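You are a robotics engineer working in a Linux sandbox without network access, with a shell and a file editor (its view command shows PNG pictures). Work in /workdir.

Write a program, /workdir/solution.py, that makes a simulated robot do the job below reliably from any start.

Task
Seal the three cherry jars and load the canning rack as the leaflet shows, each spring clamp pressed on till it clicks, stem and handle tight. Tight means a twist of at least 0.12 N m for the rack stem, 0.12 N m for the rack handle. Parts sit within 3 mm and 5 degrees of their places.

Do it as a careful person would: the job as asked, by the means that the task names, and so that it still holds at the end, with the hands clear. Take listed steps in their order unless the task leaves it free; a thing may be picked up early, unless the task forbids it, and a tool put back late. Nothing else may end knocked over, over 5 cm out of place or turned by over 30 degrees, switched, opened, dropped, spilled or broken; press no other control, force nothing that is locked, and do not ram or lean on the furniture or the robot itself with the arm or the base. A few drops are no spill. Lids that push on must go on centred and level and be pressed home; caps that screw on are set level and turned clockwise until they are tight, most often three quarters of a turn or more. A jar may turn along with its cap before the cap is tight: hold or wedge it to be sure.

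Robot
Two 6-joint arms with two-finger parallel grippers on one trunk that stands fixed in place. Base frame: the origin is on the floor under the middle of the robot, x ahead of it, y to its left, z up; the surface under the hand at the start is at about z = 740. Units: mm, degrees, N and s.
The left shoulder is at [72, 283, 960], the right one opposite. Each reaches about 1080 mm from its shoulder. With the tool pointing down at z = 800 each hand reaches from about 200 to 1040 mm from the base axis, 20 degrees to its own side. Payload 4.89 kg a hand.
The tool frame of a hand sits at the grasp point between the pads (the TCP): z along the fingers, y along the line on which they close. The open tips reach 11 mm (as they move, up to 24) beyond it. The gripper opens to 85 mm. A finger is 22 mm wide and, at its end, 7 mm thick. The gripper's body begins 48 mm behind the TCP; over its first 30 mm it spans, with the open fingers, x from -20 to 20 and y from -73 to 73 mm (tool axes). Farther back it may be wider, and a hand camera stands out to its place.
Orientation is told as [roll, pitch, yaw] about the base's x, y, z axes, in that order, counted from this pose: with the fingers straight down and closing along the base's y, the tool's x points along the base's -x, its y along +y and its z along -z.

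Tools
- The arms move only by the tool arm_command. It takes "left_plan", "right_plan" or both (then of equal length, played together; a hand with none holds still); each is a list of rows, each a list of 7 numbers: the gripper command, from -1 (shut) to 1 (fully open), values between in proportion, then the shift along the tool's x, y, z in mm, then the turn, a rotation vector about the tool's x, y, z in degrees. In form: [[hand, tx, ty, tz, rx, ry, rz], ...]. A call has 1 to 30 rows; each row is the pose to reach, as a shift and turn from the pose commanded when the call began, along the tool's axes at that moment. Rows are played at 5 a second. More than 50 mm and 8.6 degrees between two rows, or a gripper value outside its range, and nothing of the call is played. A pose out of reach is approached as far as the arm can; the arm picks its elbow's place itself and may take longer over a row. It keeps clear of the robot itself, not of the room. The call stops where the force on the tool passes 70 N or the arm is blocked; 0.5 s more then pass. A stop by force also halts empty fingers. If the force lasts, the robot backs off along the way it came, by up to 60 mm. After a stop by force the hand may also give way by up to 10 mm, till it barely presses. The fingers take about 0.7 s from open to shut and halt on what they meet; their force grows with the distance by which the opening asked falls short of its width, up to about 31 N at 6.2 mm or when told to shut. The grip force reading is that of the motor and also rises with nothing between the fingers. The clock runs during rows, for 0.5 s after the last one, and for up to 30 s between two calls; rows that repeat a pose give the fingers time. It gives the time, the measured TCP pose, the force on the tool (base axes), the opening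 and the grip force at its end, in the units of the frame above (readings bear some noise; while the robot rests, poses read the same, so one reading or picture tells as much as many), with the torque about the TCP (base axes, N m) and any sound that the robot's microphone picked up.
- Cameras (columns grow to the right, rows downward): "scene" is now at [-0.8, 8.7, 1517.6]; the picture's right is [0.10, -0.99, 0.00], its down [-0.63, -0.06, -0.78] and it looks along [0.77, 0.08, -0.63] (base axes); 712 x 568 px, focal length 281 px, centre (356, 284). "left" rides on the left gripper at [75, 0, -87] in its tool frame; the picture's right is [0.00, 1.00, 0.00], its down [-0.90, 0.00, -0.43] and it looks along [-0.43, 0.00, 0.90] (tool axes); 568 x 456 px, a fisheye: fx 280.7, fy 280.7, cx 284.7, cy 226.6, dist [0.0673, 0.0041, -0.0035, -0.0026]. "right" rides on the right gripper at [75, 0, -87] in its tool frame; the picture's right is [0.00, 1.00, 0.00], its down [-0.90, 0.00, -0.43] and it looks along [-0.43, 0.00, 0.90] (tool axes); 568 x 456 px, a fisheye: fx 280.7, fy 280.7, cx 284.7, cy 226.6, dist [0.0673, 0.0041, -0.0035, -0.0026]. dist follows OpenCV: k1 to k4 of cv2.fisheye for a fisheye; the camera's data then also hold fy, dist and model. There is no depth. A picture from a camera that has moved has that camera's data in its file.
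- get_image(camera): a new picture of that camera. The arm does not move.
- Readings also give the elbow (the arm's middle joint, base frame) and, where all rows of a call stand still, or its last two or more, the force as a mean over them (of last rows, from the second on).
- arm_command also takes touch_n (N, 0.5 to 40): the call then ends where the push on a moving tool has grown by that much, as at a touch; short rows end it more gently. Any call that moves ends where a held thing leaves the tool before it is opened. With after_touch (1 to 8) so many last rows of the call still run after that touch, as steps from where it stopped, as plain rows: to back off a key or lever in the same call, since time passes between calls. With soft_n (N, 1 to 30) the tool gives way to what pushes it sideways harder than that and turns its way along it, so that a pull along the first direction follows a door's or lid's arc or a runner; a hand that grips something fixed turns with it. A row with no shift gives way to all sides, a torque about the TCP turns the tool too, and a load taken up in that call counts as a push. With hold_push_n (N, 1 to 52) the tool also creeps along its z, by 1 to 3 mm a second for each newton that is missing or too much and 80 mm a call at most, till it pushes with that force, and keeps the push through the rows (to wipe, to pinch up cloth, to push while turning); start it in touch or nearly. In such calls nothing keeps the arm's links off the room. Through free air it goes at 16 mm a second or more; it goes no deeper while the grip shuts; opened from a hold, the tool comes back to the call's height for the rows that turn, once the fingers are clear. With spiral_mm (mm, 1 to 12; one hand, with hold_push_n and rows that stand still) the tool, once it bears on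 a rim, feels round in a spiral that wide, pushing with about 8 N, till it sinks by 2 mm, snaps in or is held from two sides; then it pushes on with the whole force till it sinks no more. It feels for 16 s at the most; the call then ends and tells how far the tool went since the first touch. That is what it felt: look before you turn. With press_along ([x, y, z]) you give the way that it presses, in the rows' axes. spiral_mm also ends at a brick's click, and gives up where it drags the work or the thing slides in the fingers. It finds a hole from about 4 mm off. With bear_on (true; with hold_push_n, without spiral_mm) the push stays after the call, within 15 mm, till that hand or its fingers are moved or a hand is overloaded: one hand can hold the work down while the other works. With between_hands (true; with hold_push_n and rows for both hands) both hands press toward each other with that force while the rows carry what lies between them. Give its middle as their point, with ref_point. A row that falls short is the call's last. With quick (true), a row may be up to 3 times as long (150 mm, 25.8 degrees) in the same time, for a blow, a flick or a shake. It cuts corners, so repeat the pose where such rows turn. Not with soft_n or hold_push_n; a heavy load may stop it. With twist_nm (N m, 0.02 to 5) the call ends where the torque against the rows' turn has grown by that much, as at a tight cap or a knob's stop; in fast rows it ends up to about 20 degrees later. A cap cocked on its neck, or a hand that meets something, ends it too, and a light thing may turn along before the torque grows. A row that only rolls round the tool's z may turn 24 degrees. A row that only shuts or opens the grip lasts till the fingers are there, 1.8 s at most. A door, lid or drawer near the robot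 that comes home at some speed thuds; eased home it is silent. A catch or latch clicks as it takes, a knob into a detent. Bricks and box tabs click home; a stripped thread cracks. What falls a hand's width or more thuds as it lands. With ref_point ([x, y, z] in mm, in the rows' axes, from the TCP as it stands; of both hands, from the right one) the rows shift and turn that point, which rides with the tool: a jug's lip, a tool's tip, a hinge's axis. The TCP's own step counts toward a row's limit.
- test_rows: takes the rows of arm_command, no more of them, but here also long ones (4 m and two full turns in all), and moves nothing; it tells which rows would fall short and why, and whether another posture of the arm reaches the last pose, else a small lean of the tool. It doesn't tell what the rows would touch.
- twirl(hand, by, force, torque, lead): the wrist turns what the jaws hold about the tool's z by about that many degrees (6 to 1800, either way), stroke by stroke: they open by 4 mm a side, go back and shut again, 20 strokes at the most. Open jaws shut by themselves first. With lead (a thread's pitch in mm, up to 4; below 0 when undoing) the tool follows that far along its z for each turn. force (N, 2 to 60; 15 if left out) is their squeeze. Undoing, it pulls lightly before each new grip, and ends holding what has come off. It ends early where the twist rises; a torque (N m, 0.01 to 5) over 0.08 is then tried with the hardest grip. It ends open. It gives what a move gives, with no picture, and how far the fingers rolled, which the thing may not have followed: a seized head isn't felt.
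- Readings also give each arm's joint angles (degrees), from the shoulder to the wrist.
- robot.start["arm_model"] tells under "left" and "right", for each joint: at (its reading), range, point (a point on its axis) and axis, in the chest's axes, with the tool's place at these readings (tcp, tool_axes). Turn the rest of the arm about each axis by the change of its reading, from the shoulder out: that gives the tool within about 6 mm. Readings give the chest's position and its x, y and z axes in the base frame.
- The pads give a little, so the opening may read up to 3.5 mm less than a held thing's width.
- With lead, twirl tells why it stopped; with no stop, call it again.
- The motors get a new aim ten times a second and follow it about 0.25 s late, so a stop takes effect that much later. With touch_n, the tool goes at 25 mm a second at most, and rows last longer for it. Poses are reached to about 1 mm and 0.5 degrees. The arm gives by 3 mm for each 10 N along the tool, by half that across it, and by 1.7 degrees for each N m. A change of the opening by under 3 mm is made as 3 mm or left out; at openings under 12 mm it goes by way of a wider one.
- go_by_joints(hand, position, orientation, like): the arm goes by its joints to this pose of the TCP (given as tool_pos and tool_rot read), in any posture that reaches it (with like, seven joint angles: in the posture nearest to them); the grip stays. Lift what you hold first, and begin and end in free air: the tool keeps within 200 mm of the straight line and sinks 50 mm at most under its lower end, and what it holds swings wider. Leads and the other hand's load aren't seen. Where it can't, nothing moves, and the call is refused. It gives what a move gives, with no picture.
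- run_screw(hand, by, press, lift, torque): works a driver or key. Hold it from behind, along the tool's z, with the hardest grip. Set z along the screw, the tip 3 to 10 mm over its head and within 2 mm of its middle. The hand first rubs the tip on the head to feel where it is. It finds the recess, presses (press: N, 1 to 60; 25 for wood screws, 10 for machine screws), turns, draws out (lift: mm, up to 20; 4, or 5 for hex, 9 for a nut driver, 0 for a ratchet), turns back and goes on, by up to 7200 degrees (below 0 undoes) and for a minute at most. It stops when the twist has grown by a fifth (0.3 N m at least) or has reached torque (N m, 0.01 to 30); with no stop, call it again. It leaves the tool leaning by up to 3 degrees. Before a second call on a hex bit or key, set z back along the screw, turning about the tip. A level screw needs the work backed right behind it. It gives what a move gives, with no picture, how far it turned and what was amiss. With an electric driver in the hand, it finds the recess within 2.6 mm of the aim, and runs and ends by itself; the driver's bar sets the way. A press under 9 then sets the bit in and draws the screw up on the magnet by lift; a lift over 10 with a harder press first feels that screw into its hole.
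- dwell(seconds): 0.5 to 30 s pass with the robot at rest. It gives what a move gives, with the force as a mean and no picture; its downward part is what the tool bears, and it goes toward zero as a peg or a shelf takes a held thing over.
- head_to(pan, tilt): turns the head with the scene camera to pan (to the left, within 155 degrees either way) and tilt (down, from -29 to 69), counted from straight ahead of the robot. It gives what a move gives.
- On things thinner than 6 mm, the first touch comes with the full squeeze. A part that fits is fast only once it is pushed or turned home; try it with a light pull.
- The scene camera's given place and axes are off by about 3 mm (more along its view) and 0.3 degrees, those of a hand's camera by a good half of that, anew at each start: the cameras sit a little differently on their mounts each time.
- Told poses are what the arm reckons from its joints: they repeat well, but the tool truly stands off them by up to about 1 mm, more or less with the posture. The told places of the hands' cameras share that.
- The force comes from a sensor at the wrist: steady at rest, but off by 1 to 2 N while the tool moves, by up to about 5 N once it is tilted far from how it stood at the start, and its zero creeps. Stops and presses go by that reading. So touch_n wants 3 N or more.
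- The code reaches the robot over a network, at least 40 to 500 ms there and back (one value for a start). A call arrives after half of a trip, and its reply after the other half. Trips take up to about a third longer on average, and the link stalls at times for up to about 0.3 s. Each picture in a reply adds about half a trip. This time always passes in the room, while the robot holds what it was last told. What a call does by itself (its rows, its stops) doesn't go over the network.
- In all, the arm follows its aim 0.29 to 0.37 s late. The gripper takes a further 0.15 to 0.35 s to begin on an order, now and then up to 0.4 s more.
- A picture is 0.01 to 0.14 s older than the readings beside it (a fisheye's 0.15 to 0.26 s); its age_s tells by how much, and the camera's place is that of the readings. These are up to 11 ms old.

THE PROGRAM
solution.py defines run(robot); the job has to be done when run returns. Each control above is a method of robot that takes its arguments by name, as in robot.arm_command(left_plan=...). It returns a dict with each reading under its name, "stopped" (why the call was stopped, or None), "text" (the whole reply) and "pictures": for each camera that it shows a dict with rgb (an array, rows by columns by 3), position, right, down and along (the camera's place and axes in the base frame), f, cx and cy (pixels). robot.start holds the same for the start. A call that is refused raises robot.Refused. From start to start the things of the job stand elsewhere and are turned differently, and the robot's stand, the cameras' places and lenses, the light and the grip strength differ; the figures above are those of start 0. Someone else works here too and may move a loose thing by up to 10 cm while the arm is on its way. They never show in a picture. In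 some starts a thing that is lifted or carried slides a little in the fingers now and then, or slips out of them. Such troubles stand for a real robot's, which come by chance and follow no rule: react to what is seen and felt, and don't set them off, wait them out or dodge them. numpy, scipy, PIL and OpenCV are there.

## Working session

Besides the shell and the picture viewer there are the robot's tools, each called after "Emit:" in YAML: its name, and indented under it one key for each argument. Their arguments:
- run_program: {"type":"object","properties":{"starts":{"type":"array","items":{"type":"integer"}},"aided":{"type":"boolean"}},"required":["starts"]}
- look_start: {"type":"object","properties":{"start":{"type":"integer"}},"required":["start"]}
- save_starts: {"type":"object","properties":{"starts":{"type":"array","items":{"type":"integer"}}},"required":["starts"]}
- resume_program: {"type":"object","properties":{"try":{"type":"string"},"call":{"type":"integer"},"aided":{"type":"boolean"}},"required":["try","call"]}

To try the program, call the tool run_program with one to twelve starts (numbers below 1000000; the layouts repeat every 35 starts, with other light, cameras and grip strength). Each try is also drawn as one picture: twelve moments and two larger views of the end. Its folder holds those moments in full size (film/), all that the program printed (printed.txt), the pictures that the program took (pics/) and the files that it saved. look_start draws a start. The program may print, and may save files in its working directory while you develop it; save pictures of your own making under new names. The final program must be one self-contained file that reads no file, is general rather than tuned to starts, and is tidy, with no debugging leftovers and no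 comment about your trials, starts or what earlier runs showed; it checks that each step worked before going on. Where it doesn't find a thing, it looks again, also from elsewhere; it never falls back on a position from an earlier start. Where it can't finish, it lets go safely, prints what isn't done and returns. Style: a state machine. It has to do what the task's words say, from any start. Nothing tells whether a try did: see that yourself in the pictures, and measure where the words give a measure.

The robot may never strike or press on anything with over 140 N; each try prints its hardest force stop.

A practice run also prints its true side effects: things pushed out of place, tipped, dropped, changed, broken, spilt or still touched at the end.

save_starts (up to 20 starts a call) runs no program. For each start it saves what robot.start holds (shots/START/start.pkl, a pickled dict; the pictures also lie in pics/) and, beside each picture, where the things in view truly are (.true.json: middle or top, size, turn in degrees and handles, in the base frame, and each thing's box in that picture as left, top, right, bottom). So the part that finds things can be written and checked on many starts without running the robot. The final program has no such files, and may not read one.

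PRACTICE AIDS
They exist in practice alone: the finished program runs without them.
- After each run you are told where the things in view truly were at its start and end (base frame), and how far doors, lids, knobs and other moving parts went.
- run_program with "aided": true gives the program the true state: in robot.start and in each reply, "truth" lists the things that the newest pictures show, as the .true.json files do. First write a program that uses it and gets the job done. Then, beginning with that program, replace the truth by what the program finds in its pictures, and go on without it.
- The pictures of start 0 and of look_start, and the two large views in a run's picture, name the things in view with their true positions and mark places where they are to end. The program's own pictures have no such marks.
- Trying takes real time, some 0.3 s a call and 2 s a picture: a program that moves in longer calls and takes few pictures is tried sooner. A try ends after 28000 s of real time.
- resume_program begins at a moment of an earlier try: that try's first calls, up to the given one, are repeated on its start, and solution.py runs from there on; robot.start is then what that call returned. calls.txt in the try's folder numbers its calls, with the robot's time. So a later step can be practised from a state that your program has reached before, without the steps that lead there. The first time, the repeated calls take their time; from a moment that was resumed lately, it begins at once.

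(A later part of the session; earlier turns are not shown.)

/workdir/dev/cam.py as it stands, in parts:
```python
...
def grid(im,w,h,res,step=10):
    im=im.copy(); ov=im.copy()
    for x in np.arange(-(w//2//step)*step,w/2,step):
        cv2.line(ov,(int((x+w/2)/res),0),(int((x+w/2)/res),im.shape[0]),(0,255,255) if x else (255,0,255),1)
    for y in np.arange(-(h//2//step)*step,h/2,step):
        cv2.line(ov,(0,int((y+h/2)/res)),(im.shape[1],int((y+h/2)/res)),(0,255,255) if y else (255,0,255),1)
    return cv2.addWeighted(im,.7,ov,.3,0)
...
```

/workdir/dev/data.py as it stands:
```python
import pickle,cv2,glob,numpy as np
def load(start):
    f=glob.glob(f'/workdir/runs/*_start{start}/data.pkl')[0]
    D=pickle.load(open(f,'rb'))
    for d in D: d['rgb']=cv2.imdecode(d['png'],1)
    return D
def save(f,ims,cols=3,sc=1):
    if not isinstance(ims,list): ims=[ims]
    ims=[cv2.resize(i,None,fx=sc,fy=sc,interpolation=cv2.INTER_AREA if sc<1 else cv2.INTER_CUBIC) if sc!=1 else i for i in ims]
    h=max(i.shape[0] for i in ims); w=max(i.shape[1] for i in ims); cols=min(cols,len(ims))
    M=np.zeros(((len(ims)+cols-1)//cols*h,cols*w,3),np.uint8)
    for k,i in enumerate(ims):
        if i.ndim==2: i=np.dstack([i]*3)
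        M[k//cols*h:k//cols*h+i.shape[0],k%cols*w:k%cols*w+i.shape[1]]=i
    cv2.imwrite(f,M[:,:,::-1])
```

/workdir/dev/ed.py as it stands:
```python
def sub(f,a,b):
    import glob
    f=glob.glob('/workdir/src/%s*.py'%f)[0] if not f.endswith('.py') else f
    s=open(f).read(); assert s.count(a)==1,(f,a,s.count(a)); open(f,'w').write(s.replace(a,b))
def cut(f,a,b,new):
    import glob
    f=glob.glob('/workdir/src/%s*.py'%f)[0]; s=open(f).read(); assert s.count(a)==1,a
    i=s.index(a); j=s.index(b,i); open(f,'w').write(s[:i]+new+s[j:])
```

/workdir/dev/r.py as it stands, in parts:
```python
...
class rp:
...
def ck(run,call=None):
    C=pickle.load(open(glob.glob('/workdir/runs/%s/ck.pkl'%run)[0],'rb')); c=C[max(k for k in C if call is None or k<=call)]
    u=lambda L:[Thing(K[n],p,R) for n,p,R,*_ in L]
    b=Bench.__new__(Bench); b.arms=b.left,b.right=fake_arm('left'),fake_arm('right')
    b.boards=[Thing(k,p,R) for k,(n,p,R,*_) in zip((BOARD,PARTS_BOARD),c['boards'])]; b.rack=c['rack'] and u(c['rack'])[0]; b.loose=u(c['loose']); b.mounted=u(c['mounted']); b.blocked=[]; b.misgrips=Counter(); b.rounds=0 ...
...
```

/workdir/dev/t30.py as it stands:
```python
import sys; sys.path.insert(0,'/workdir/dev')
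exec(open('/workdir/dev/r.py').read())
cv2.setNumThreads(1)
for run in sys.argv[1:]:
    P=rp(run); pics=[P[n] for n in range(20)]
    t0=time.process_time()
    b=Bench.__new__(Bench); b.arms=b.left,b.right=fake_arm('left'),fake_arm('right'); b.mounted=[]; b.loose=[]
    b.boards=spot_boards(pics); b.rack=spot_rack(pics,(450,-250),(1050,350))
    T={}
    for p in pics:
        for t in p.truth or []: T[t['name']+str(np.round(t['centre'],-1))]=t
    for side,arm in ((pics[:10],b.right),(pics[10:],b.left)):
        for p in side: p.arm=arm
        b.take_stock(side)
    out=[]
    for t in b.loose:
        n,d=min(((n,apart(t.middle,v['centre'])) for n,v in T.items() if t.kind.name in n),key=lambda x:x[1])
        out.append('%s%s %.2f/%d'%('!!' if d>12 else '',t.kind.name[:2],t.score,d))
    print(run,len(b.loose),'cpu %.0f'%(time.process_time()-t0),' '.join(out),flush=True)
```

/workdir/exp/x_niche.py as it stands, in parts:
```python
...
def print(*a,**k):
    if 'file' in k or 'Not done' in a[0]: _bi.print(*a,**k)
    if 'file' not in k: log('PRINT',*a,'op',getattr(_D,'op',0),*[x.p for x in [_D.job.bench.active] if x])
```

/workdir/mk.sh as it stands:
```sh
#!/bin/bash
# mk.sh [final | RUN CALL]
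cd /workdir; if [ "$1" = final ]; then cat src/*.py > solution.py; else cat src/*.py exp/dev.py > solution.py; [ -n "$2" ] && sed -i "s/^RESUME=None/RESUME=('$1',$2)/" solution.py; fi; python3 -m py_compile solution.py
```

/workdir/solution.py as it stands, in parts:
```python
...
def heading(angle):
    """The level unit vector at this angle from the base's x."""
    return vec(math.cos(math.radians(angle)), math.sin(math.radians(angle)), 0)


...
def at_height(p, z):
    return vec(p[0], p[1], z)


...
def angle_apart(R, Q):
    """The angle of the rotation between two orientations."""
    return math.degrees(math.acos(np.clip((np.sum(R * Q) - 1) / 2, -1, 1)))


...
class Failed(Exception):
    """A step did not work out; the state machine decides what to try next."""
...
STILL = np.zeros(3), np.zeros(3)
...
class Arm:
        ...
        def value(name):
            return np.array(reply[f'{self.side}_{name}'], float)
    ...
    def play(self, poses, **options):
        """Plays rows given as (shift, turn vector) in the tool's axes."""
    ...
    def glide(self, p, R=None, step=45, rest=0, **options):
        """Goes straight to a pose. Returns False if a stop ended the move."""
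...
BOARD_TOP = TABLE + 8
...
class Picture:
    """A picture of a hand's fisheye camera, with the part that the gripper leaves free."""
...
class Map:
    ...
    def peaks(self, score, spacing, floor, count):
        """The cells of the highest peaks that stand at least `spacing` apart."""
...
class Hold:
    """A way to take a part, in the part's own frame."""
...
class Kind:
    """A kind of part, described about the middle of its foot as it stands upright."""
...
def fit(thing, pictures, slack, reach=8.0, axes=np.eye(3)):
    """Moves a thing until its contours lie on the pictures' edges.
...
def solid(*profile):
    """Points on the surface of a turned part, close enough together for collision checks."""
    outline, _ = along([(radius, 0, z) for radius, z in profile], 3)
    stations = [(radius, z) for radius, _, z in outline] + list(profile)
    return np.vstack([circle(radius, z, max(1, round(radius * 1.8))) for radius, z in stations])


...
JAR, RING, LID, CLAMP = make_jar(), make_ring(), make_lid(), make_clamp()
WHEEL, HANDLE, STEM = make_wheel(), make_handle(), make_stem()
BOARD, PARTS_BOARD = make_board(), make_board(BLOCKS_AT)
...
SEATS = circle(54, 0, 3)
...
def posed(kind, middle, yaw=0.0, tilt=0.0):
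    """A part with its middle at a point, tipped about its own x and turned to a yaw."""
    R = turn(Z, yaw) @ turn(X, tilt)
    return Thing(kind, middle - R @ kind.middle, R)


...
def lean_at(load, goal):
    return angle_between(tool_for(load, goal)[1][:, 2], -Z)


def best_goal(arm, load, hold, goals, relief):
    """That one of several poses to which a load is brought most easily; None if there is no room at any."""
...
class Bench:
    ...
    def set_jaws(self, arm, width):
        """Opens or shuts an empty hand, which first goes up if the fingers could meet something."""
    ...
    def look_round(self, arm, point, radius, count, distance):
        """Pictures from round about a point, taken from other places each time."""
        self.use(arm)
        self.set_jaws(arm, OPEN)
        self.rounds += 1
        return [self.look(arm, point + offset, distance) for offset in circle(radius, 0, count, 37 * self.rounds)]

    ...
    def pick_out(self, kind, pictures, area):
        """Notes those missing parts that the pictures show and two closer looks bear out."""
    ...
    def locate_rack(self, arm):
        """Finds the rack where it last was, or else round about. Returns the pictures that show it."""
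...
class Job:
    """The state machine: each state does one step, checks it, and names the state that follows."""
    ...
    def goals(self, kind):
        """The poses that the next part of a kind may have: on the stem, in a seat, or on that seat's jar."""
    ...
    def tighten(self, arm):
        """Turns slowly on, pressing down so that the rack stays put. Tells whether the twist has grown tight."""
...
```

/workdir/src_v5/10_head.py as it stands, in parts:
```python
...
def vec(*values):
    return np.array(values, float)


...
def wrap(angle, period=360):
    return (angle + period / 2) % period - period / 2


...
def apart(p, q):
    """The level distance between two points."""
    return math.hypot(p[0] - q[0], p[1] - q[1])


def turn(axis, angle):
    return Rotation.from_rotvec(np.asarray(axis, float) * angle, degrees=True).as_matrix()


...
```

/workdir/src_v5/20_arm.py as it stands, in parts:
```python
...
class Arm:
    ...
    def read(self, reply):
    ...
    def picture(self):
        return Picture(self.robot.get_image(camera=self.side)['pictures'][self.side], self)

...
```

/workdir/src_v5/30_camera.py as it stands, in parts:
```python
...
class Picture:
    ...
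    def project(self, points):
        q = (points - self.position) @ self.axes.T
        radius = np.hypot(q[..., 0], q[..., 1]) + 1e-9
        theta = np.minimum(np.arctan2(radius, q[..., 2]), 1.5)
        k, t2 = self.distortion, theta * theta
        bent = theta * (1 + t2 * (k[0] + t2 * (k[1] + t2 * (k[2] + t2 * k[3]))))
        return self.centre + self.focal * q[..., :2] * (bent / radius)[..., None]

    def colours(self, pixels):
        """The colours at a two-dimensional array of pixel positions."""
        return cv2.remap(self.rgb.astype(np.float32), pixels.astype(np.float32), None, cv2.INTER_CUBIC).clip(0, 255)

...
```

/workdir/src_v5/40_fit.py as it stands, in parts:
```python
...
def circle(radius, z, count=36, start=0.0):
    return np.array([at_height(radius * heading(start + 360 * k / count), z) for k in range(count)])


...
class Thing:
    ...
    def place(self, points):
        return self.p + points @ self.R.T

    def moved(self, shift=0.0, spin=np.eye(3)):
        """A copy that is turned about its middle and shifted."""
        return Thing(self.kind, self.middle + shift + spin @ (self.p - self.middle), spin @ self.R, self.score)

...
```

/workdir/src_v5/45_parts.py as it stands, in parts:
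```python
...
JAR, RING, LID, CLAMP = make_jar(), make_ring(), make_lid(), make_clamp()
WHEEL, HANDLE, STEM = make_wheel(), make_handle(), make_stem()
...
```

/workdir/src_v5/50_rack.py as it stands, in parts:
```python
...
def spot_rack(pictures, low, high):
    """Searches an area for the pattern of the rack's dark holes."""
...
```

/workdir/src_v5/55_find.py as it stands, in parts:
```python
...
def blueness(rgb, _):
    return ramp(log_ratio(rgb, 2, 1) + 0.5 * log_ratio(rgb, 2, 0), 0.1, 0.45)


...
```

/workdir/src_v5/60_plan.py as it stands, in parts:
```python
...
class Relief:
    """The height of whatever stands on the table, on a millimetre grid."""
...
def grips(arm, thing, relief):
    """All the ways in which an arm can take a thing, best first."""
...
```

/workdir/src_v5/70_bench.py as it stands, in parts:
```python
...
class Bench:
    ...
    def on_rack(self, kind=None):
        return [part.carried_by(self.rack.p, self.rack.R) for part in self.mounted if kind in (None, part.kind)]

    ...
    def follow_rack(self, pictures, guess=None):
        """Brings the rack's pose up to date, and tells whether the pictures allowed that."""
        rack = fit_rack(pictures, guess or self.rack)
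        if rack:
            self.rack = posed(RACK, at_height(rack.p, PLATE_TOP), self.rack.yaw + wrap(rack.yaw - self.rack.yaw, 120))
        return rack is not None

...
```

```bash
cd /workdir; echo '#### 143'; awk '/== CLAMP/{p=1} /== WHEEL/{p=0} p' runs/032_start143/log.txt | grep -v 'push \|probe\|touch' | cut -c1-170; echo '#### 147'; awk '/== STEM_TIGHT/{p=1} /== JARS/{p=0} p' runs/032_start147/log.txt | cut -c1-130; grep -c 'doorstep' runs/032*/log.txt
```

```text
#### 143
 560 == CLAMP t 976
 568  seen #118 clamp [ 634.4 -333.4  749.1] t87 y168 s1.76
 571  seen #119 clamp [ 634.1 -333.5  747. ] t90 y167 s1.41
 571 GRASP clamp hold 3 lean 0 cost 20 roll 11
 576  grasped op 6.5 err [-0.3  0.  30.4]
 580  release clamp [ 561.5 -353.9  746.8] t90 y160 s0.00 lean 0 F [-0.5 -0.2  1.4]
 586  seen #120 clamp [ 562.3 -351.9  749.4] t88 y162 s1.92
 590  seen #121 clamp [ 562.6 -352.2  747. ] t90 y161 s1.54
 590 GRASP clamp hold 1 lean 55 cost 39 roll -42
 595  grasped op 61.6 err [ 0.3  0.1 29.8]
 600  release clamp [ 568.9 -334.7  742.2] t0 y131 s0.00 lean 35 F [-1.7  0.7  1.8]
 606  seen #122 clamp [ 568.7 -333.   740. ] t0 y131 s1.47
 609  seen #123 clamp [ 568.8 -333.2  740. ] t0 y131 s1.46
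 609 GRASP clamp hold 0 lean 0 cost 8 roll 44
 614  grasped op 14.0 err [-0.5  0.3 30. ]
 619 INSERT #125 clamp [574.7 -82.7 804. ] t0 y147 s0.00 jar [0.8 0.4]
 624  release clamp [575.  -82.5 803.4] t0 y147 s0.00 lean 0 F [-1.7 -0.7  2.3]
 630  confirm #127 clamp OK seated 1.50 [0.4 0.8 0.1] free 1.49 [0.1 0.9 0.9] t1 dyaw 0 rack [604.6 -36.3] -123
 630 == CLICK t 1098
 635   HEARD : snap
 636 == CLAMP t 1111
 644  seen #129 clamp [ 798.9 -277.4  748. ] t0 y102 s1.35
 647  seen #130 clamp [ 798.7 -277.3  748. ] t0 y102 s1.48
 647 GRASP clamp hold 0 lean 0 cost 16 roll 79
 652  grasped op 14.0 err [-0.2  0.2 29.9]
 659 INSERT #132 clamp [660.3 -39.5 804. ] t0 y147 s0.00 jar [-1.   1.5]
 672  release clamp [659.9 -39.6 805.1] t0 y147 s0.00 lean 0 F [-2.2 -0.2  1.6]
 678  confirm #134 clamp OK seated 1.44 [ 0.5  0.1 -0.1] free 1.46 [ 0.4  0.3 -0.1] t1 dyaw -0 rack [604.4 -36.3] -123
 678 == CLICK t 1171
 685   HEARD : snap
 686 == CLAMP t 1186
 692  seen #136 clamp [ 917.3 -326.8  755. ] t90 y156 s1.61
 695  seen #137 clamp [ 918.  -326.8  755. ] t90 y157 s1.46
 695 GRASP clamp hold 1 lean 0 cost 12 roll 111
 699 PRINT While setting the clamps on: the fingers did not close on the clamp. op 0.0 [ 923.8 -312.6  771.9]
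 700   STOP stopped in row 3 (right hand): the held thing left the tool; the commanded pose 
 700 PRINT While setting the clamps on: the right arm was stopped: stopped in row 3 (right hand): the held thing left the tool; the commanded pose is now the measured one
 700 == REVIEW t 1210
 709 find #138-141 clamp 1 143@855,-341,755
 713  seen #143 clamp [ 847.9 -361.   755. ] t90 y159 s1.54
 720  review #146 lid OK seated 2.07 [ 0.  -0.4  0.6] free 2.08 [ 0.1 -0.4  0.7] t1 dyaw -3 rack [604.2 -36.1] -123
 720 == CLAMP t 1237
 725  seen #148 clamp [ 848.1 -361.3  755. ] t90 y160 s1.43
 728  seen #149 clamp [ 848. -361.  755.] t90 y160 s1.50
 728 GRASP clamp hold 2 lean 0 cost 16 roll 106
 733  grasped op 61.2 err [-0.2  0.2 29.8]
 737  release clamp [ 558.3 -352.6  746.9] t90 y150 s0.00 lean 0 F [-1.4 -0.8  0.6]
 743  seen #150 clamp [ 558.  -353.   750.1] t89 y150 s1.84
 746  seen #151 clamp [ 558.  -353.2  747. ] t90 y150 s1.63
 746 GRASP clamp hold 2 lean 45 cost 38 roll 139
 751  grasped op 61.6 err [-0.3  0.5 29.8]
 755  release clamp [ 569.4 -334.5  742. ] t0 y150 s0.00 lean 45 F [0.2 1.7 0.9]
 761  seen #152 clamp [ 569.3 -332.8  740. ] t0 y150 s1.37
 764  seen #153 clamp [ 569.3 -333.1  740. ] t0 y150 s1.37
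 764 GRASP clamp hold 0 lean 0 cost 8 roll 25
 779  grasped op 14.0 err [ 0.  -0.2 30. ]
 786 INSERT #155 clamp [579.8  12.1 804. ] t0 y147 s0.00 jar [-0.1 -0.3]
 792  release clamp [579.9  12.2 807.9] t0 y147 s0.00 lean 0 F [-0.9 -1.3  2.1]
 798  confirm #157 clamp OK seated 1.51 [ 0.3  1.1 -0.8] free 1.53 [ 0.   1.3 -0.5] t1 dyaw 0 rack [604.3 -36.4] -123
 798 == CLICK t 1360
 803   HEARD : snap
#### 147
 121 == STEM_TIGHT t 197
 126   push 12 rows 22 [599.6  69.2 833.5] roll 160 F [-6.  -3.3 11.5] M [-5.  4.  4.] op 20.0
 132   push 12 rows 22 [599.9  69.6 833.6] roll 160 F [-2.2 -0.5  9.8] M [-4. 11.  2.] op 20.0
 137   push 12 rows 22 [600.1  69.7 832.4] roll 160 F [-3.2 -2.8 11.8] M [-13.   5.   2.] op 20.0
 143   push 12 rows 22 [600.1  69.8 833.9] roll 160 F [-2.8  0.9 11.8] M [-6.  7.  5.] op 20.0
 158   STOP stopped in row 22 (right hand): the torque grew by the amount asked; the command
 158   push 12 rows 22 [599.7  70.4 832.8] roll 126 F [-0.7  0.1 -0.5] M [ -7.  -2. -14.] op 20.0
 159   push 30 rows 5 [599.9  71.2 829.1] roll 127 F [-5.7 -2.6 22.5] M [-15.  16.   2.] op 20.0
 160   push 30 rows 5 [599.8  71.3 825. ] roll 128 F [-6.5 -2.3 29.5] M [-12.  23.  11.] op 20.0
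 161   push 30 rows 5 [599.9  71.3 824.5] roll 128 F [-6.5 -2.7 29.2] M [-13.  15.  19.] op 20.0
 162   push 30 rows 5 [600.   71.6 824. ] roll 129 F [-6.6 -2.6 29.3] M [-6. 26. 21.] op 20.0
 163   push 30 rows 5 [600.   71.4 823.1] roll 130 F [-6.5 -2.6 29.1] M [-12.  24.  22.] op 20.0
 164   push 30 rows 5 [600.   71.8 822. ] roll 131 F [-6.8 -2.6 29.1] M [-10.  22.  20.] op 20.0
 165   push 30 rows 5 [600.1  71.6 821.3] roll 131 F [-7.2 -2.9 29.7] M [-10.   9.  22.] op 20.0
 166   push 30 rows 5 [600.   71.8 820.4] roll 132 F [-6.9 -2.7 28.8] M [-12.  17.  21.] op 20.0
 167   push 30 rows 5 [600.1  72.1 819.9] roll 133 F [-7.1 -3.  29.6] M [-4. 13. 22.] op 20.0
 168   push 30 rows 5 [600.3  72.  819.1] roll 134 F [-4.2 -2.4 29.4] M [-8. 16. 21.] op 20.0
 169   push 30 rows 5 [600.3  72.  818.7] roll 135 F [-4.7 -2.4 29.1] M [-3. 11. 22.] op 20.0
 170   push 30 rows 5 [600.4  72.  818. ] roll 135 F [-4.3  0.3 29.3] M [-6. 21. 22.] op 20.0
 186   STOP stopped in row 13 (right hand): the torque grew by the amount asked; the command
 186   push 12 rows 22 [599.4  69.1 833.9] roll 3 F [ 0.7 -0.2  0.3] M [  8.   9. -18.] op 20.0
 187   push 30 rows 5 [600.   69.6 829.5] roll 4 F [-2.7 -2.7 22.6] M [-7. 10.  2.] op 20.0
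 188   push 30 rows 5 [600.5  69.7 825.3] roll 4 F [-2.7 -1.2 25.3] M [-11.   8.  11.] op 20.0
 189   push 30 rows 5 [600.9  69.8 824.4] roll 5 F [-3.7 -1.9 28.5] M [-14.   8.  20.] op 20.0
 190   push 30 rows 5 [600.7  69.7 823.3] roll 6 F [-3.4 -1.7 27.6] M [-13.   5.  19.] op 20.0
 191   push 30 rows 5 [600.8  69.8 823. ] roll 6 F [-3.9 -2.  29.4] M [-18.  10.  22.] op 20.0
 192   push 30 rows 5 [601.   69.9 821.2] roll 8 F [-1.4 -1.1 29.3] M [-16.   8.  20.] op 20.0
 193   push 30 rows 5 [601.   69.9 820.6] roll 8 F [-1.6 -1.4 29.6] M [-10.   3.  23.] op 20.0
 194   push 30 rows 5 [601.1  70.  819.7] roll 9 F [-1.6 -1.3 28.4] M [ 1.  6. 21.] op 20.0
 195   push 30 rows 5 [601.4  69.8 818.4] roll 10 F [-1.4 -1.5 29.1] M [-9.  6. 23.] op 20.0
 196   push 30 rows 5 [601.3  70.  817.7] roll 11 F [-1.4 -1.6 29.1] M [ 4. 10. 23.] op 20.0
 197   push 30 rows 5 [601.5  69.7 816.5] roll 12 F [-1.6 -1.3 28.6] M [-11.  -4.  24.] op 20.0
 198   push 30 rows 5 [601.5  69.9 815.6] roll 12 F [-0.9 -1.  29. ] M [-14.  14.  24.] op 20.0
 209   STOP stopped in row 8 (right hand): the torque grew by the amount asked; the commande
 209   push 12 rows 22 [599.8  69.  834.3] roll -55 F [0.1 1.2 0.2] M [ -1.   5. -19.] op 20.0
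 210   push 30 rows 5 [600.1  69.7 830. ] roll -54 F [-4.7 -0.9 21.8] M [-10.  19.   3.] op 20.0
 211   push 30 rows 5 [600.   69.8 825.3] roll -54 F [-5.  -1.2 25.8] M [ 1. 33.  9.] op 20.0
 212   push 30 rows 5 [600.   69.9 823.9] roll -53 F [-5.8 -2.6 29.2] M [ 5. 31. 15.] op 20.0
 213   push 30 rows 5 [600.1  70.1 822.8] roll -52 F [-6.1 -2.7 29.2] M [ 1. 21. 20.] op 20.0
 214   push 30 rows 5 [600.1  70.1 822.3] roll -52 F [-6.6 -2.4 29.3] M [ 4. 22. 22.] op 20.0
 215   push 30 rows 5 [600.   70.4 821.3] roll -50 F [-6.7 -2.1 29.4] M [ 0. 22. 22.] op 20.0
 216   push 30 rows 5 [600.   70.3 820.8] roll -50 F [-6.7 -0.4 29.1] M [ 3. 23. 22.] op 20.0
 217   push 30 rows 5 [600.1  70.3 820. ] roll -49 F [-6.8 -0.5 29.6] M [ 7. 17. 22.] op 20.0
 218   push 30 rows 5 [599.9  70.2 819.2] roll -48 F [-6.4 -0.1 28.8] M [-1. 26. 23.] op 20.0
 219   push 30 rows 5 [600.   70.2 818.5] roll -48 F [-6.8 -0.3 29.5] M [ 4. 15. 21.] op 20.0
 220   push 30 rows 5 [600.2  70.3 818. ] roll -47 F [-6.9 -0.3 29.3] M [ 7. 16. 23.] op 20.0
 221   push 30 rows 5 [600.1  70.3 817.4] roll -46 F [-6.6 -0.2 28.9] M [ 1. 21. 24.] op 20.0
 226   STOP stopped in row 2 (right hand): the torque grew by the amount asked; the commande
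 226   push 12 rows 22 [600.5  69.1 829.6] roll -102 F [ 0.9 -0.5 -0.8] M [ 0.  9. 11.] op 20.3
 227   push 30 rows 5 [600.7  69.2 825.4] roll -101 F [-4.3 -4.7 21.4] M [-3. 13. 29.] op 20.3
 227  release [600.7  69.2 825.4] lean 0 F [-4.3 -4.7 21.4]
runs/032_start137/log.txt:0
runs/032_start138/log.txt:0
runs/032_start139/log.txt:0
runs/032_start140/log.txt:0
runs/032_start141/log.txt:0
runs/032_start142/log.txt:0
runs/032_start143/log.txt:0
runs/032_start144/log.txt:0
runs/032_start145/log.txt:0
runs/032_start146/log.txt:0
runs/032_start147/log.txt:0
runs/032_start148/log.txt:0
```

```bash
cd /workdir/dev; cat > t49.py <<'EOF'
exec(open('r.py').read())
def spoke_offset(wheel, pictures):
    angles = np.arange(-30, 30)
    rays = np.array([np.vstack([circle(radius, 3, 6, angle) for radius in range(28, 47, 3)]) for angle in angles])
    blue = sum(blueness(picture.colours(picture.project(wheel.place(rays))), picture).sum(1) for picture in pictures)
    return float(np.angle(blue @ np.exp(1j * np.radians(6 * angles)), deg=True)) / 6
T=dict(zip(range(137,149),(0,0,1,5,-3,-1,0,1,2,4,-1,-1)))
for s in T:
    run='032_start%d'%s; P=rp(run); C=pickle.load(open(f'/workdir/runs/{run}/ck.pkl','rb'))
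    k=min(k for k,c in C.items() if c['state']=='CHECK'); b=ck(run,k); pics=[P[n] for n in range(len(P)) if P.D[n]['call']>=k]
    ok=b.follow_rack(pics) or b.follow_rack(pics,spot_rack(pics,b.rack.p-240,b.rack.p+240)); w,=b.on_rack(WHEEL)
    print(s,'truth',T[s],ok,len(pics),'%.1f'%spoke_offset(w,pics),['%.1f'%spoke_offset(w,[p]) for p in pics],'wheel yaw in rack %.1f'%wrap(w.yaw-b.rack.yaw,60))
b=ck('032_start142',565); arm=b.right
c0=[t for t in b.loose if t.kind is CLAMP and apart(t.p,(772,-263))<10][0]; c0=Thing(CLAMP,vec(772,-263.3,755),c0.R)
rel=Relief([t for t in b.loose if apart(t.p,c0.p)>10]+[b.rack]+b.on_rack(),b.boards)
def table():
    for dy in (-2,-1,0,1,2): print('  ',[ (lambda G: '%3d'%G[0].cost if G else '  -')(grips(arm,c0.moved(vec(dx,dy,0),turn(Z,da)),rel)) for dx,da in ((0,0),(-1.5,0),(1.5,0),(0,-2),(0,2))])
table()
CLAMP.holds[4].skews=(0,-8,8,-15,15); CLAMP.holds[4].asides=(0,-2,2,-3.5,3.5); print('asides'); table()
CLAMP.holds[4].asides=(0,-2.5,2.5); CLAMP.holds[5].skews=(0,-8,8,-15,15); print('bow hold skewed'); table()
EOF
python3 t49.py
```

```text
137 truth 0 True 3 0.1 ['-0.2', '0.2', '0.2'] wheel yaw in rack 30.0
138 truth 0 True 1 -0.6 ['-0.6'] wheel yaw in rack 30.0
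139 truth 1 True 3 1.7 ['1.4', '1.9', '1.8'] wheel yaw in rack 30.0
140 truth 5 True 3 6.0 ['5.7', '6.5', '5.9'] wheel yaw in rack 30.0
141 truth -3 True 1 -3.4 ['-3.4'] wheel yaw in rack 30.0
142 truth -1 True 3 -0.0 ['0.1', '-0.1', '0.0'] wheel yaw in rack 30.0
143 truth 0 True 3 0.1 ['-0.2', '0.1', '0.2'] wheel yaw in rack -30.0
144 truth 1 True 3 0.9 ['0.3', '0.7', '1.4'] wheel yaw in rack 30.0
145 truth 2 True 3 2.1 ['2.2', '2.4', '1.7'] wheel yaw in rack 30.0
146 truth 4 True 3 3.7 ['3.8', '3.9', '3.5'] wheel yaw in rack 30.0
147 truth -1 True 3 -0.1 ['-0.8', '-0.1', '0.4'] wheel yaw in rack -30.0
148 truth -1 True 3 -0.6 ['-0.6', '-0.6', '-0.7'] wheel yaw in rack -30.0
   [' 46', ' 69', ' 46', ' 75', ' 46']
   [' 46', ' 59', ' 69', ' 69', ' 69']
   [' 46', ' 69', ' 53', ' 69', ' 53']
   [' 75', '  -', ' 53', '  -', ' 53']
   ['  -', '  -', ' 53', '  -', ' 53']
asides
   [' 46', ' 68', ' 46', ' 68', ' 46']
   [' 46', ' 68', ' 68', ' 68', ' 52']
   [' 46', ' 62', ' 52', ' 72', ' 42']
   [' 52', ' 72', ' 56', ' 72', ' 52']
   [' 78', '  -', ' 56', '  -', ' 52']
bow hold skewed
   [' 46', ' 69', ' 46', ' 73', ' 46']
   [' 46', ' 59', ' 69', ' 69', ' 69']
   [' 46', ' 69', ' 53', ' 69', ' 53']
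   [' 75', '  -', ' 53', '  -', ' 53']
   ['  -', '  -', ' 53', '  -', ' 53']
```

```bash
cd /workdir/dev; cat > e1.py <<'EOF'
from ed import sub,cut
# lagging arm
sub('20','''        """Goes straight to a pose through free air."""
        if not self.glide(p, R, **options):
            raise Failed(f'the {self.side} arm was stopped: {self.stopped}')
''','''        """Goes straight to a pose through free air. An arm near full stretch may lag and need a second go."""
        R = self.R if R is None else R
        if not (self.glide(p, R, **options) or self.lags(p, R) and self.glide(p, R, **options)):
            raise Failed(f'the {self.side} arm was stopped: {self.stopped}')

    def lags(self, p, R):
        near = np.linalg.norm(p - self.p) < 10 and angle_apart(self.R, R) < 15
        return 'blocked' in self.stopped and near and np.linalg.norm(self.force) < 12
''')
# parts
sub('45',"""    lying = dict(depths=(5, 2.5, 0), gap=5, mounts=False, asides=(0, -2.5, 2.5))
""","""    lying = dict(depths=(5, 2.5, 0), gap=5, mounts=False, asides=(0, -2.5, 2.5))
    wedged = dict(lying, asides=(0, -2, 2, -3.5, 3.5), skews=(0, -8, 8, -15, 15))
""")
sub('45',"across=(X,), skews=(0, -8, 8, -16, 16), **lying),","across=(X,), **wedged),")
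sub('45',"""    return Kind('handle', contours, solid((4, 0), neck[0], *knob, (0, 32)), 21 * Z, [Hold((0, 0, 23.5), 39, (9.5, 6))], (0.39,))
""","""    holds = [Hold((0, 0, 23.5), 38, (9.5, 6), gap=7.5)]
    return Kind('handle', contours, solid((4, 0), neck[0], *knob, (0, 32)), 21 * Z, holds, (0.39,))
""")
sub('45',"""             *(Hold(25 * heading(angle) + Z, 6, across=(heading(angle),), mounts=False, **groping) for angle in range(60, 301, 30))]
""","""             *(Hold(25 * way + Z, 6, across=(way,), mounts=False, **groping) for way in map(heading, range(60, 301, 30)))]
""")
sub('40',"""    least: tuple = (0.2,)       # the share of its contours that a real part shows at least: standing, and lying if that differs
""","""    least: tuple = (0.2,)       # the least share of its contours that a real part shows, standing and lying
""")
# wheel angle
sub('55','''def on_table(boards, points):''','''def spoke_offset(wheel, pictures):
    """By what angle the blue spokes in the pictures are turned from where a wheel should have them."""
    angles = np.arange(-30, 30)
    spokes = wheel.place(np.array([np.vstack([circle(r, 3, 6, angle) for r in range(28, 47, 3)]) for angle in angles]))
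    blue = sum(blueness(picture.colours(picture.project(spokes)), picture).sum(1) for picture in pictures)
    return float(np.angle(blue @ np.exp(6j * np.radians(angles)), deg=True)) / 6


def on_table(boards, points):''')
sub('80','''        pictures = bench.locate_rack(bench.right)
        wheel, = bench.on_rack(WHEEL)
        seen = fit(wheel, pictures, (1, 1, 1, 1, 1, 10), 8)
        if abs(wrap(seen.yaw - wheel.yaw, 60)) > 5:
            print('Not done: the wheel has turned along with the handle.')
''','''        pictures = bench.locate_rack(bench.right)
        wheel, = bench.on_rack(WHEEL)
        offset = spoke_offset(wheel, pictures)
        print('All is done.' if abs(offset) <= 5 else f'Not done: the wheel has turned by {offset:.0f} degrees.')
''')
sub('80','''        turned = abs(wrap(seen.yaw - part.yaw, 60 if part.kind is WHEEL else 360)) > 4 and part.kind in (RING, CLAMP, WHEEL)
''','''        turned = abs(wrap(seen.yaw - part.yaw, 60 if part.kind is WHEEL else 360)) > YAW_LIMITS.get(part.kind, 180)
''')
sub('80','''TIGHT = 0.25    # N m
''','''YAW_LIMITS = {RING: 4, CLAMP: 4, WHEEL: 3}
TIGHT = 0.24, 0.22, 0.2, 0.18   # N m: the twist sought in each go, as the rack or the fingers may slip before the first
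''')
sub('80','''        yaw, turned = part.yaw, 0
        bench.set_jaws(arm, hold.opening)
        for stroke in range(12):
''','''        yaw, turned, twists = part.yaw, 0, iter(TIGHT)
        bench.set_jaws(arm, hold.opening)
        for stroke in range(16):
''')
sub('80','''            if kind is STEM and arm.opening > hold.width + 1.2:
                yaw += 21
''','''            on_corners = arm.opening > hold.width + 1.2
            if on_corners and (kind is STEM or stroke < 3):
                yaw += 0.35 * period
''')
sub('80',"and self.tighten(arm):","and self.tighten(arm, next(twists, TIGHT[-1])):")
sub('80','''    def tighten(self, arm):
        """Turns slowly on, pressing down so that the rack stays put. Tells whether the twist has grown tight."""
        for _ in range(12):
            arm.play([STILL] * 2 + [(np.zeros(3), 0.8 * Z)] * 3, hold_push_n=30)
            if arm.moment[2] > TIGHT:
                return True
        return False
''','''    def tighten(self, arm, twist):
        """Turns slowly on, pressing down so that the rack stays put. Tells whether it came to this twist."""
        lowest = arm.p[2] - 16
        for _ in range(12):
            arm.play([STILL] * 2 + [(np.zeros(3), 0.8 * Z)] * 3, hold_push_n=30)
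            if arm.moment[2] > twist or arm.p[2] < lowest:
                break
        return arm.moment[2] > twist
''')
EOF
python3 e1.py; cd ..; ./mk.sh final; awk 'length>125{print FILENAME": "FNR": "length}' solution.py; python3 - <<'EOF'
import ast,re
src=open('/workdir/solution.py').read(); t=ast.parse(src)
names=set()
for n in ast.walk(t):
    if isinstance(n,(ast.FunctionDef,ast.ClassDef)): names.add(n.name)
    elif isinstance(n,ast.Name) and isinstance(n.ctx,ast.Store): names.add(n.id)
    elif isinstance(n,ast.alias): names.add(n.asname or n.name)
    elif isinstance(n,ast.Attribute) and isinstance(n.ctx,ast.Store): names.add(n.attr)
    elif isinstance(n,ast.arg): names.add(n.arg)
print('used once:',[n for n in names if len(re.findall(r'\b%s\b'%re.escape(n),src))<2])
for f in ast.walk(t):
    if isinstance(f,ast.FunctionDef):
        st={n.id for n in ast.walk(f) if isinstance(n,ast.Name) and isinstance(n.ctx,ast.Store)}|{a.arg for a in f.args.args}
        ld={n.id for n in ast.walk(f) if isinstance(n,ast.Name) and isinstance(n.ctx,ast.Load)}
        if st-ld-{'_','self'}: print(f.name,st-ld)
import builtins,symtable
top=symtable.symtable(src,'s','exec'); G={s.get_name() for s in top.get_symbols() if s.is_assigned() or s.is_imported()}|set(dir(builtins))
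def walk(tb):
    for s in tb.get_symbols():
        if s.is_global() and s.get_name() not in G: print('UNDEFINED',tb.get_name(),s.get_name())
    for c in tb.get_children(): walk(c)
walk(top)
EOF
grep -n '#' solution.py | grep -v '# ---' | cut -c1-170; grep -n 'open(\|pickle\|truth' solution.py
```

```text
solution.py: 866: 126
solution.py: 1471: 129
solution.py: 1552: 133
solution.py: 1943: 128
used once: ['squeeze', 'ndimage', 'tool_R', 'tool_p']
106:        self.load = self.hold = None     # what the hand holds, in the tool's frame, and by which hold
107:        self.lost = None                 # where it last lost a part from its fingers or from sight
350:#
351:# A cue turns colour profiles, taken across a contour from the inside outward,
352:# into the strength of the edge that the contour should show.
454:    point: tuple                # lies midway between the pads
456:    depths: tuple               # how far the fingertips go below the point, best first
457:    across: tuple = ()          # the ways the fingers may close; none for any way round the axis
458:    gap: float = 7.0            # room left between each pad and the part
459:    lean: float = 55.0          # how far the fingers may lean
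460:    mounts: bool = True         # whether the part can go onto the rack from this hold
461:    gropes: bool = False        # whether the fingers go on toward the best depth until they touch what the part lies on
462:    asides: tuple = (0,)        # how far off the middle the open fingers may stand, to drag the part as they shut
463:    skews: tuple = (0,)         # how far askew they may stand, to turn the part as they shut
478:    least: tuple = (0.2,)       # the least share of its contours that a real part shows, standing and lying
479:    pale: np.ndarray = None     # points at which neither red nor orange can show
697:BOARDS_FROM_EDGE, HALF_TABLE = 430, 587     # from between the boards to the table's near edge, and to its sides
799:LEVEL = 4, 4, 0.05, 0.1, 0.1, 5     # the slack of a thing whose height and tilt are known
1129:SLIDES = {JAR: 26, STEM: 26}    # how far the long parts can slide down and yet stay in the fingers
1187:    further: float      # how much deeper the fingers may feel their way
1301:SWEEPS = (250, 0, 0), (200, 50, -50), (200, -20, 60)    # the camera's distance, and a shift of the views
1313:        self.loose = []         # parts that are not in their places
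1314:        self.mounted = []       # parts in their places, in the rack's frame
1317:        self.blocked = []       # places where something was in the way of putting a part down
1555:        detour = 60 if thing.middle[0] > place[0] + 60 else 1000    # a part that lies in the open gains nothing by one
1634:        for shift in (0, 0.8, 1.6) if thing.kind is RING else (0,):     # a ring's tab hardly stands out from the rails
1719:    height: float       # of its foot over the rack's plate as it is let go
1720:    rim: float          # how much higher it stops when it misses
1721:    yaws: range         # how it may be turned on the rack
1722:    peg: bool = False   # whether it must be felt to go onto a thread, rather than finding its own way
1723:    lean: float = 21    # how far the hand may lean
1734:# Where a part that meets a rim is tried next: along the pads, and across them.
1739:COVERS = {RING: LID, LID: CLAMP, WHEEL: HANDLE}     # parts that lie loose until another holds them down
1741:TIGHT = 0.24, 0.22, 0.2, 0.18   # N m: the twist sought in each go, as the rack or the fingers may slip before the first
1742:TRIES = 6       # for each single step
1972:        if kind is LID:     # it looks the same either way up, but stands too high when it is upside down
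```

```bash
cd /workdir/dev; cat > e1.py <<'EOF'
from ed import sub,cut
sub('10',"from scipy import ndimage\n","")
sub('20',"self.opening, self.squeeze = float(value('opening')), float(value('finger_force'))","self.opening = float(value('opening'))")
sub('30',"""        self.arm, self.tool_p, self.tool_R = arm, arm.p, arm.R
        self.rgb = data['rgb']
""","""        self.arm, self.rgb = arm, data['rgb']
""")
sub('55',"""    boards = [posed(BOARD, at_height(grid.xy[cell], BOARD_TOP), float(yaws[cell])) for cell in grid.peaks(score, 300, 0.4, 2)]
""","""    cells = grid.peaks(score, 300, 0.4, 2)
    boards = [posed(BOARD, at_height(grid.xy[cell], BOARD_TOP), float(yaws[cell])) for cell in cells]
""")
sub('70',"""            self.pick_out(kind, self.look_round(arm, self.rack.p, 110, 6, distance + 20), (self.rack.p - 330, self.rack.p + 330))
""","""            middle = self.rack.p
            self.pick_out(kind, self.look_round(arm, middle, 110, 6, distance + 20), (middle - 330, middle + 330))
""")
sub('70',"""                if grip.hold.mounts and lean_at(grip.load, goals[0]) <= lean and best_goal(arm, grip.load, grip.hold, goals, relief):
""","""                mounts = grip.hold.mounts and lean_at(grip.load, goals[0]) <= lean
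                if mounts and best_goal(arm, grip.load, grip.hold, goals, relief):
""")
sub('80',"""        parts = self.bench.on_rack(kind)
        return next(k for k, seat in enumerate(self.bench.rack.place(SEATS)) if all(apart(part.p, seat) > 25 for part in parts))
""","""        parts, seats = self.bench.on_rack(kind), self.bench.rack.place(SEATS)
        return next(k for k, seat in enumerate(seats) if all(apart(part.p, seat) > 25 for part in parts))
""")
sub('80',"self.tighten(arm, next(twists, TIGHT[-1])):","self.tighten(arm, next(twists, TIGHT[-1]), p[2] - 20):")
sub('80','''    def tighten(self, arm, twist):
        """Turns slowly on, pressing down so that the rack stays put. Tells whether it came to this twist."""
        lowest = arm.p[2] - 16
''','''    def tighten(self, arm, twist, lowest):
        """Turns slowly on, pressing the rack down, until a twist is reached or the fingers slide too low. Tells which."""
''')
sub('80',"TIGHT = 0.24, 0.22, 0.2, 0.18   # N m: the twist sought in each go, as the rack or the fingers may slip before the first",
 "TIGHT = 0.24, 0.22, 0.2, 0.18   # N m: the twist sought in each go; less each time, as the rack or the fingers may slip")
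EOF
python3 e1.py; cd ..; ./mk.sh final; awk 'length>125{print FILENAME": "FNR": "length}' solution.py; sed -n '/    def screw(self/,$p' solution.py
python3 - <<'EOF'
import importlib.util,sys,pickle,numpy as np
spec=importlib.util.spec_from_file_location('solution','/workdir/solution.py'); m=importlib.util.module_from_spec(spec); sys.modules['solution']=m; spec.loader.exec_module(m)
class R:
    start=pickle.load(open('/workdir/shots/0/start.pkl','rb'))
    class Refused(Exception): pass
    def arm_command(s,**k): raise s.Refused('test')
j=m.Job(R()); a=j.bench.right; print(a.lags(a.p,a.R)); a.stopped='the arm was blocked'; print(a.lags(a.p+3,a.R))
m.Picture(R.start['pictures']['right'],a); print('ok')
EOF
cd dev; python3 t30.py 032_start142 032_start139
```

```text
    def screw(self, arm, kind, period):
        """Turns a part clockwise, stroke by stroke, until it is tight. False if it is no longer in its place."""
        bench = self.bench
        if not bench.on_rack(kind):
            return False
        if self.failures[self.step]:
            self.confirm(arm, [])
        part, = bench.on_rack(kind)
        hold = kind.holds[0]
        p = part.place(vec(*hold.point)) + (tip_reach(hold.width) - hold.depths[0]) * Z
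        yaw, turned, twists = part.yaw, 0, iter(TIGHT)
        bench.set_jaws(arm, hold.opening)
        for stroke in range(16):
            start = min((tool_axes(yaw + angle) for angle in range(0, 360, period)),
                        key=lambda R: (arm.roll(p, R) + 166) % 360)
            if stroke == 0:
                bench.travel(arm, p, start)
                if arm.feel_down(p, start, 4, 5):
                    raise Failed(f'the fingers met something on their way to the {kind.name}')
            else:
                arm.move(p, start)
            arm.line_up(p, start, 0.5)
            arm.jaws(0)
            if abs(arm.opening - hold.width) > 4:
                raise Failed(f'the fingers did not close on the {kind.name}')
            on_corners = arm.opening > hold.width + 1.2
            if on_corners and (kind is STEM or stroke < 3):
                yaw += 0.35 * period
            else:
                roll = arm.roll(arm.p, arm.R)
                arm.play([(np.zeros(3), angle * Z) for angle in np.linspace(0, 160 - roll, 23)[1:]],
                         hold_push_n=12, twist_nm=0.15)
                turned += arm.roll(arm.p, arm.R) - roll
                if ('torque' in arm.stopped or turned > 1700) and self.tighten(arm, next(twists, TIGHT[-1]), p[2] - 20):
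                    arm.hold = hold
                    bench.release(arm)
                    bench.note_mounted(Thing(kind, at_height(part.p, PLATE_TOP + SCREWED_HEIGHTS[kind]), part.R))
                    return True
                yaw = bearing(-arm.R[:, 0])
            arm.jaws(hold.opening)
        raise Failed(f'the {kind.name} does not get tight')

    def tighten(self, arm, twist, lowest):
        """Turns slowly on, pressing the rack down, until a twist is reached or the fingers slide too low. Tells which."""
        for _ in range(12):
            arm.play([STILL] * 2 + [(np.zeros(3), 0.8 * Z)] * 3, hold_push_n=30)
            if arm.moment[2] > twist or arm.p[2] < lowest:
                break
        return arm.moment[2] > twist


def run(robot):
    Job(robot).run()
False
True
ok
Traceback (most recent call last):
  File "/workdir/dev/t30.py", line 17, in <module>
    n,d=min(((n,apart(t.middle,v['centre'])) for n,v in T.items() if t.kind.name in n),key=lambda x:x[1])
        ~~~^^^^^^^^^^^^^^^^^^^^^^^^^^^^^^^^^^^^^^^^^^^^^^^^^^^^^^^^^^^^^^^^^^^^^^^^^^^^^^^^^^^^^^^^^^^^^^
ValueError: min() iterable argument is empty
```

```bash
cd /workdir; ./mk.sh final; cp -r src src_v6; cp solution.py solution_v6.py; md5sum solution.py; tail -3 solution.py
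```

```text
6f183dd4cdb8402b3ed66bcf412c990d  solution.py

def run(robot):
    Job(robot).run()
```

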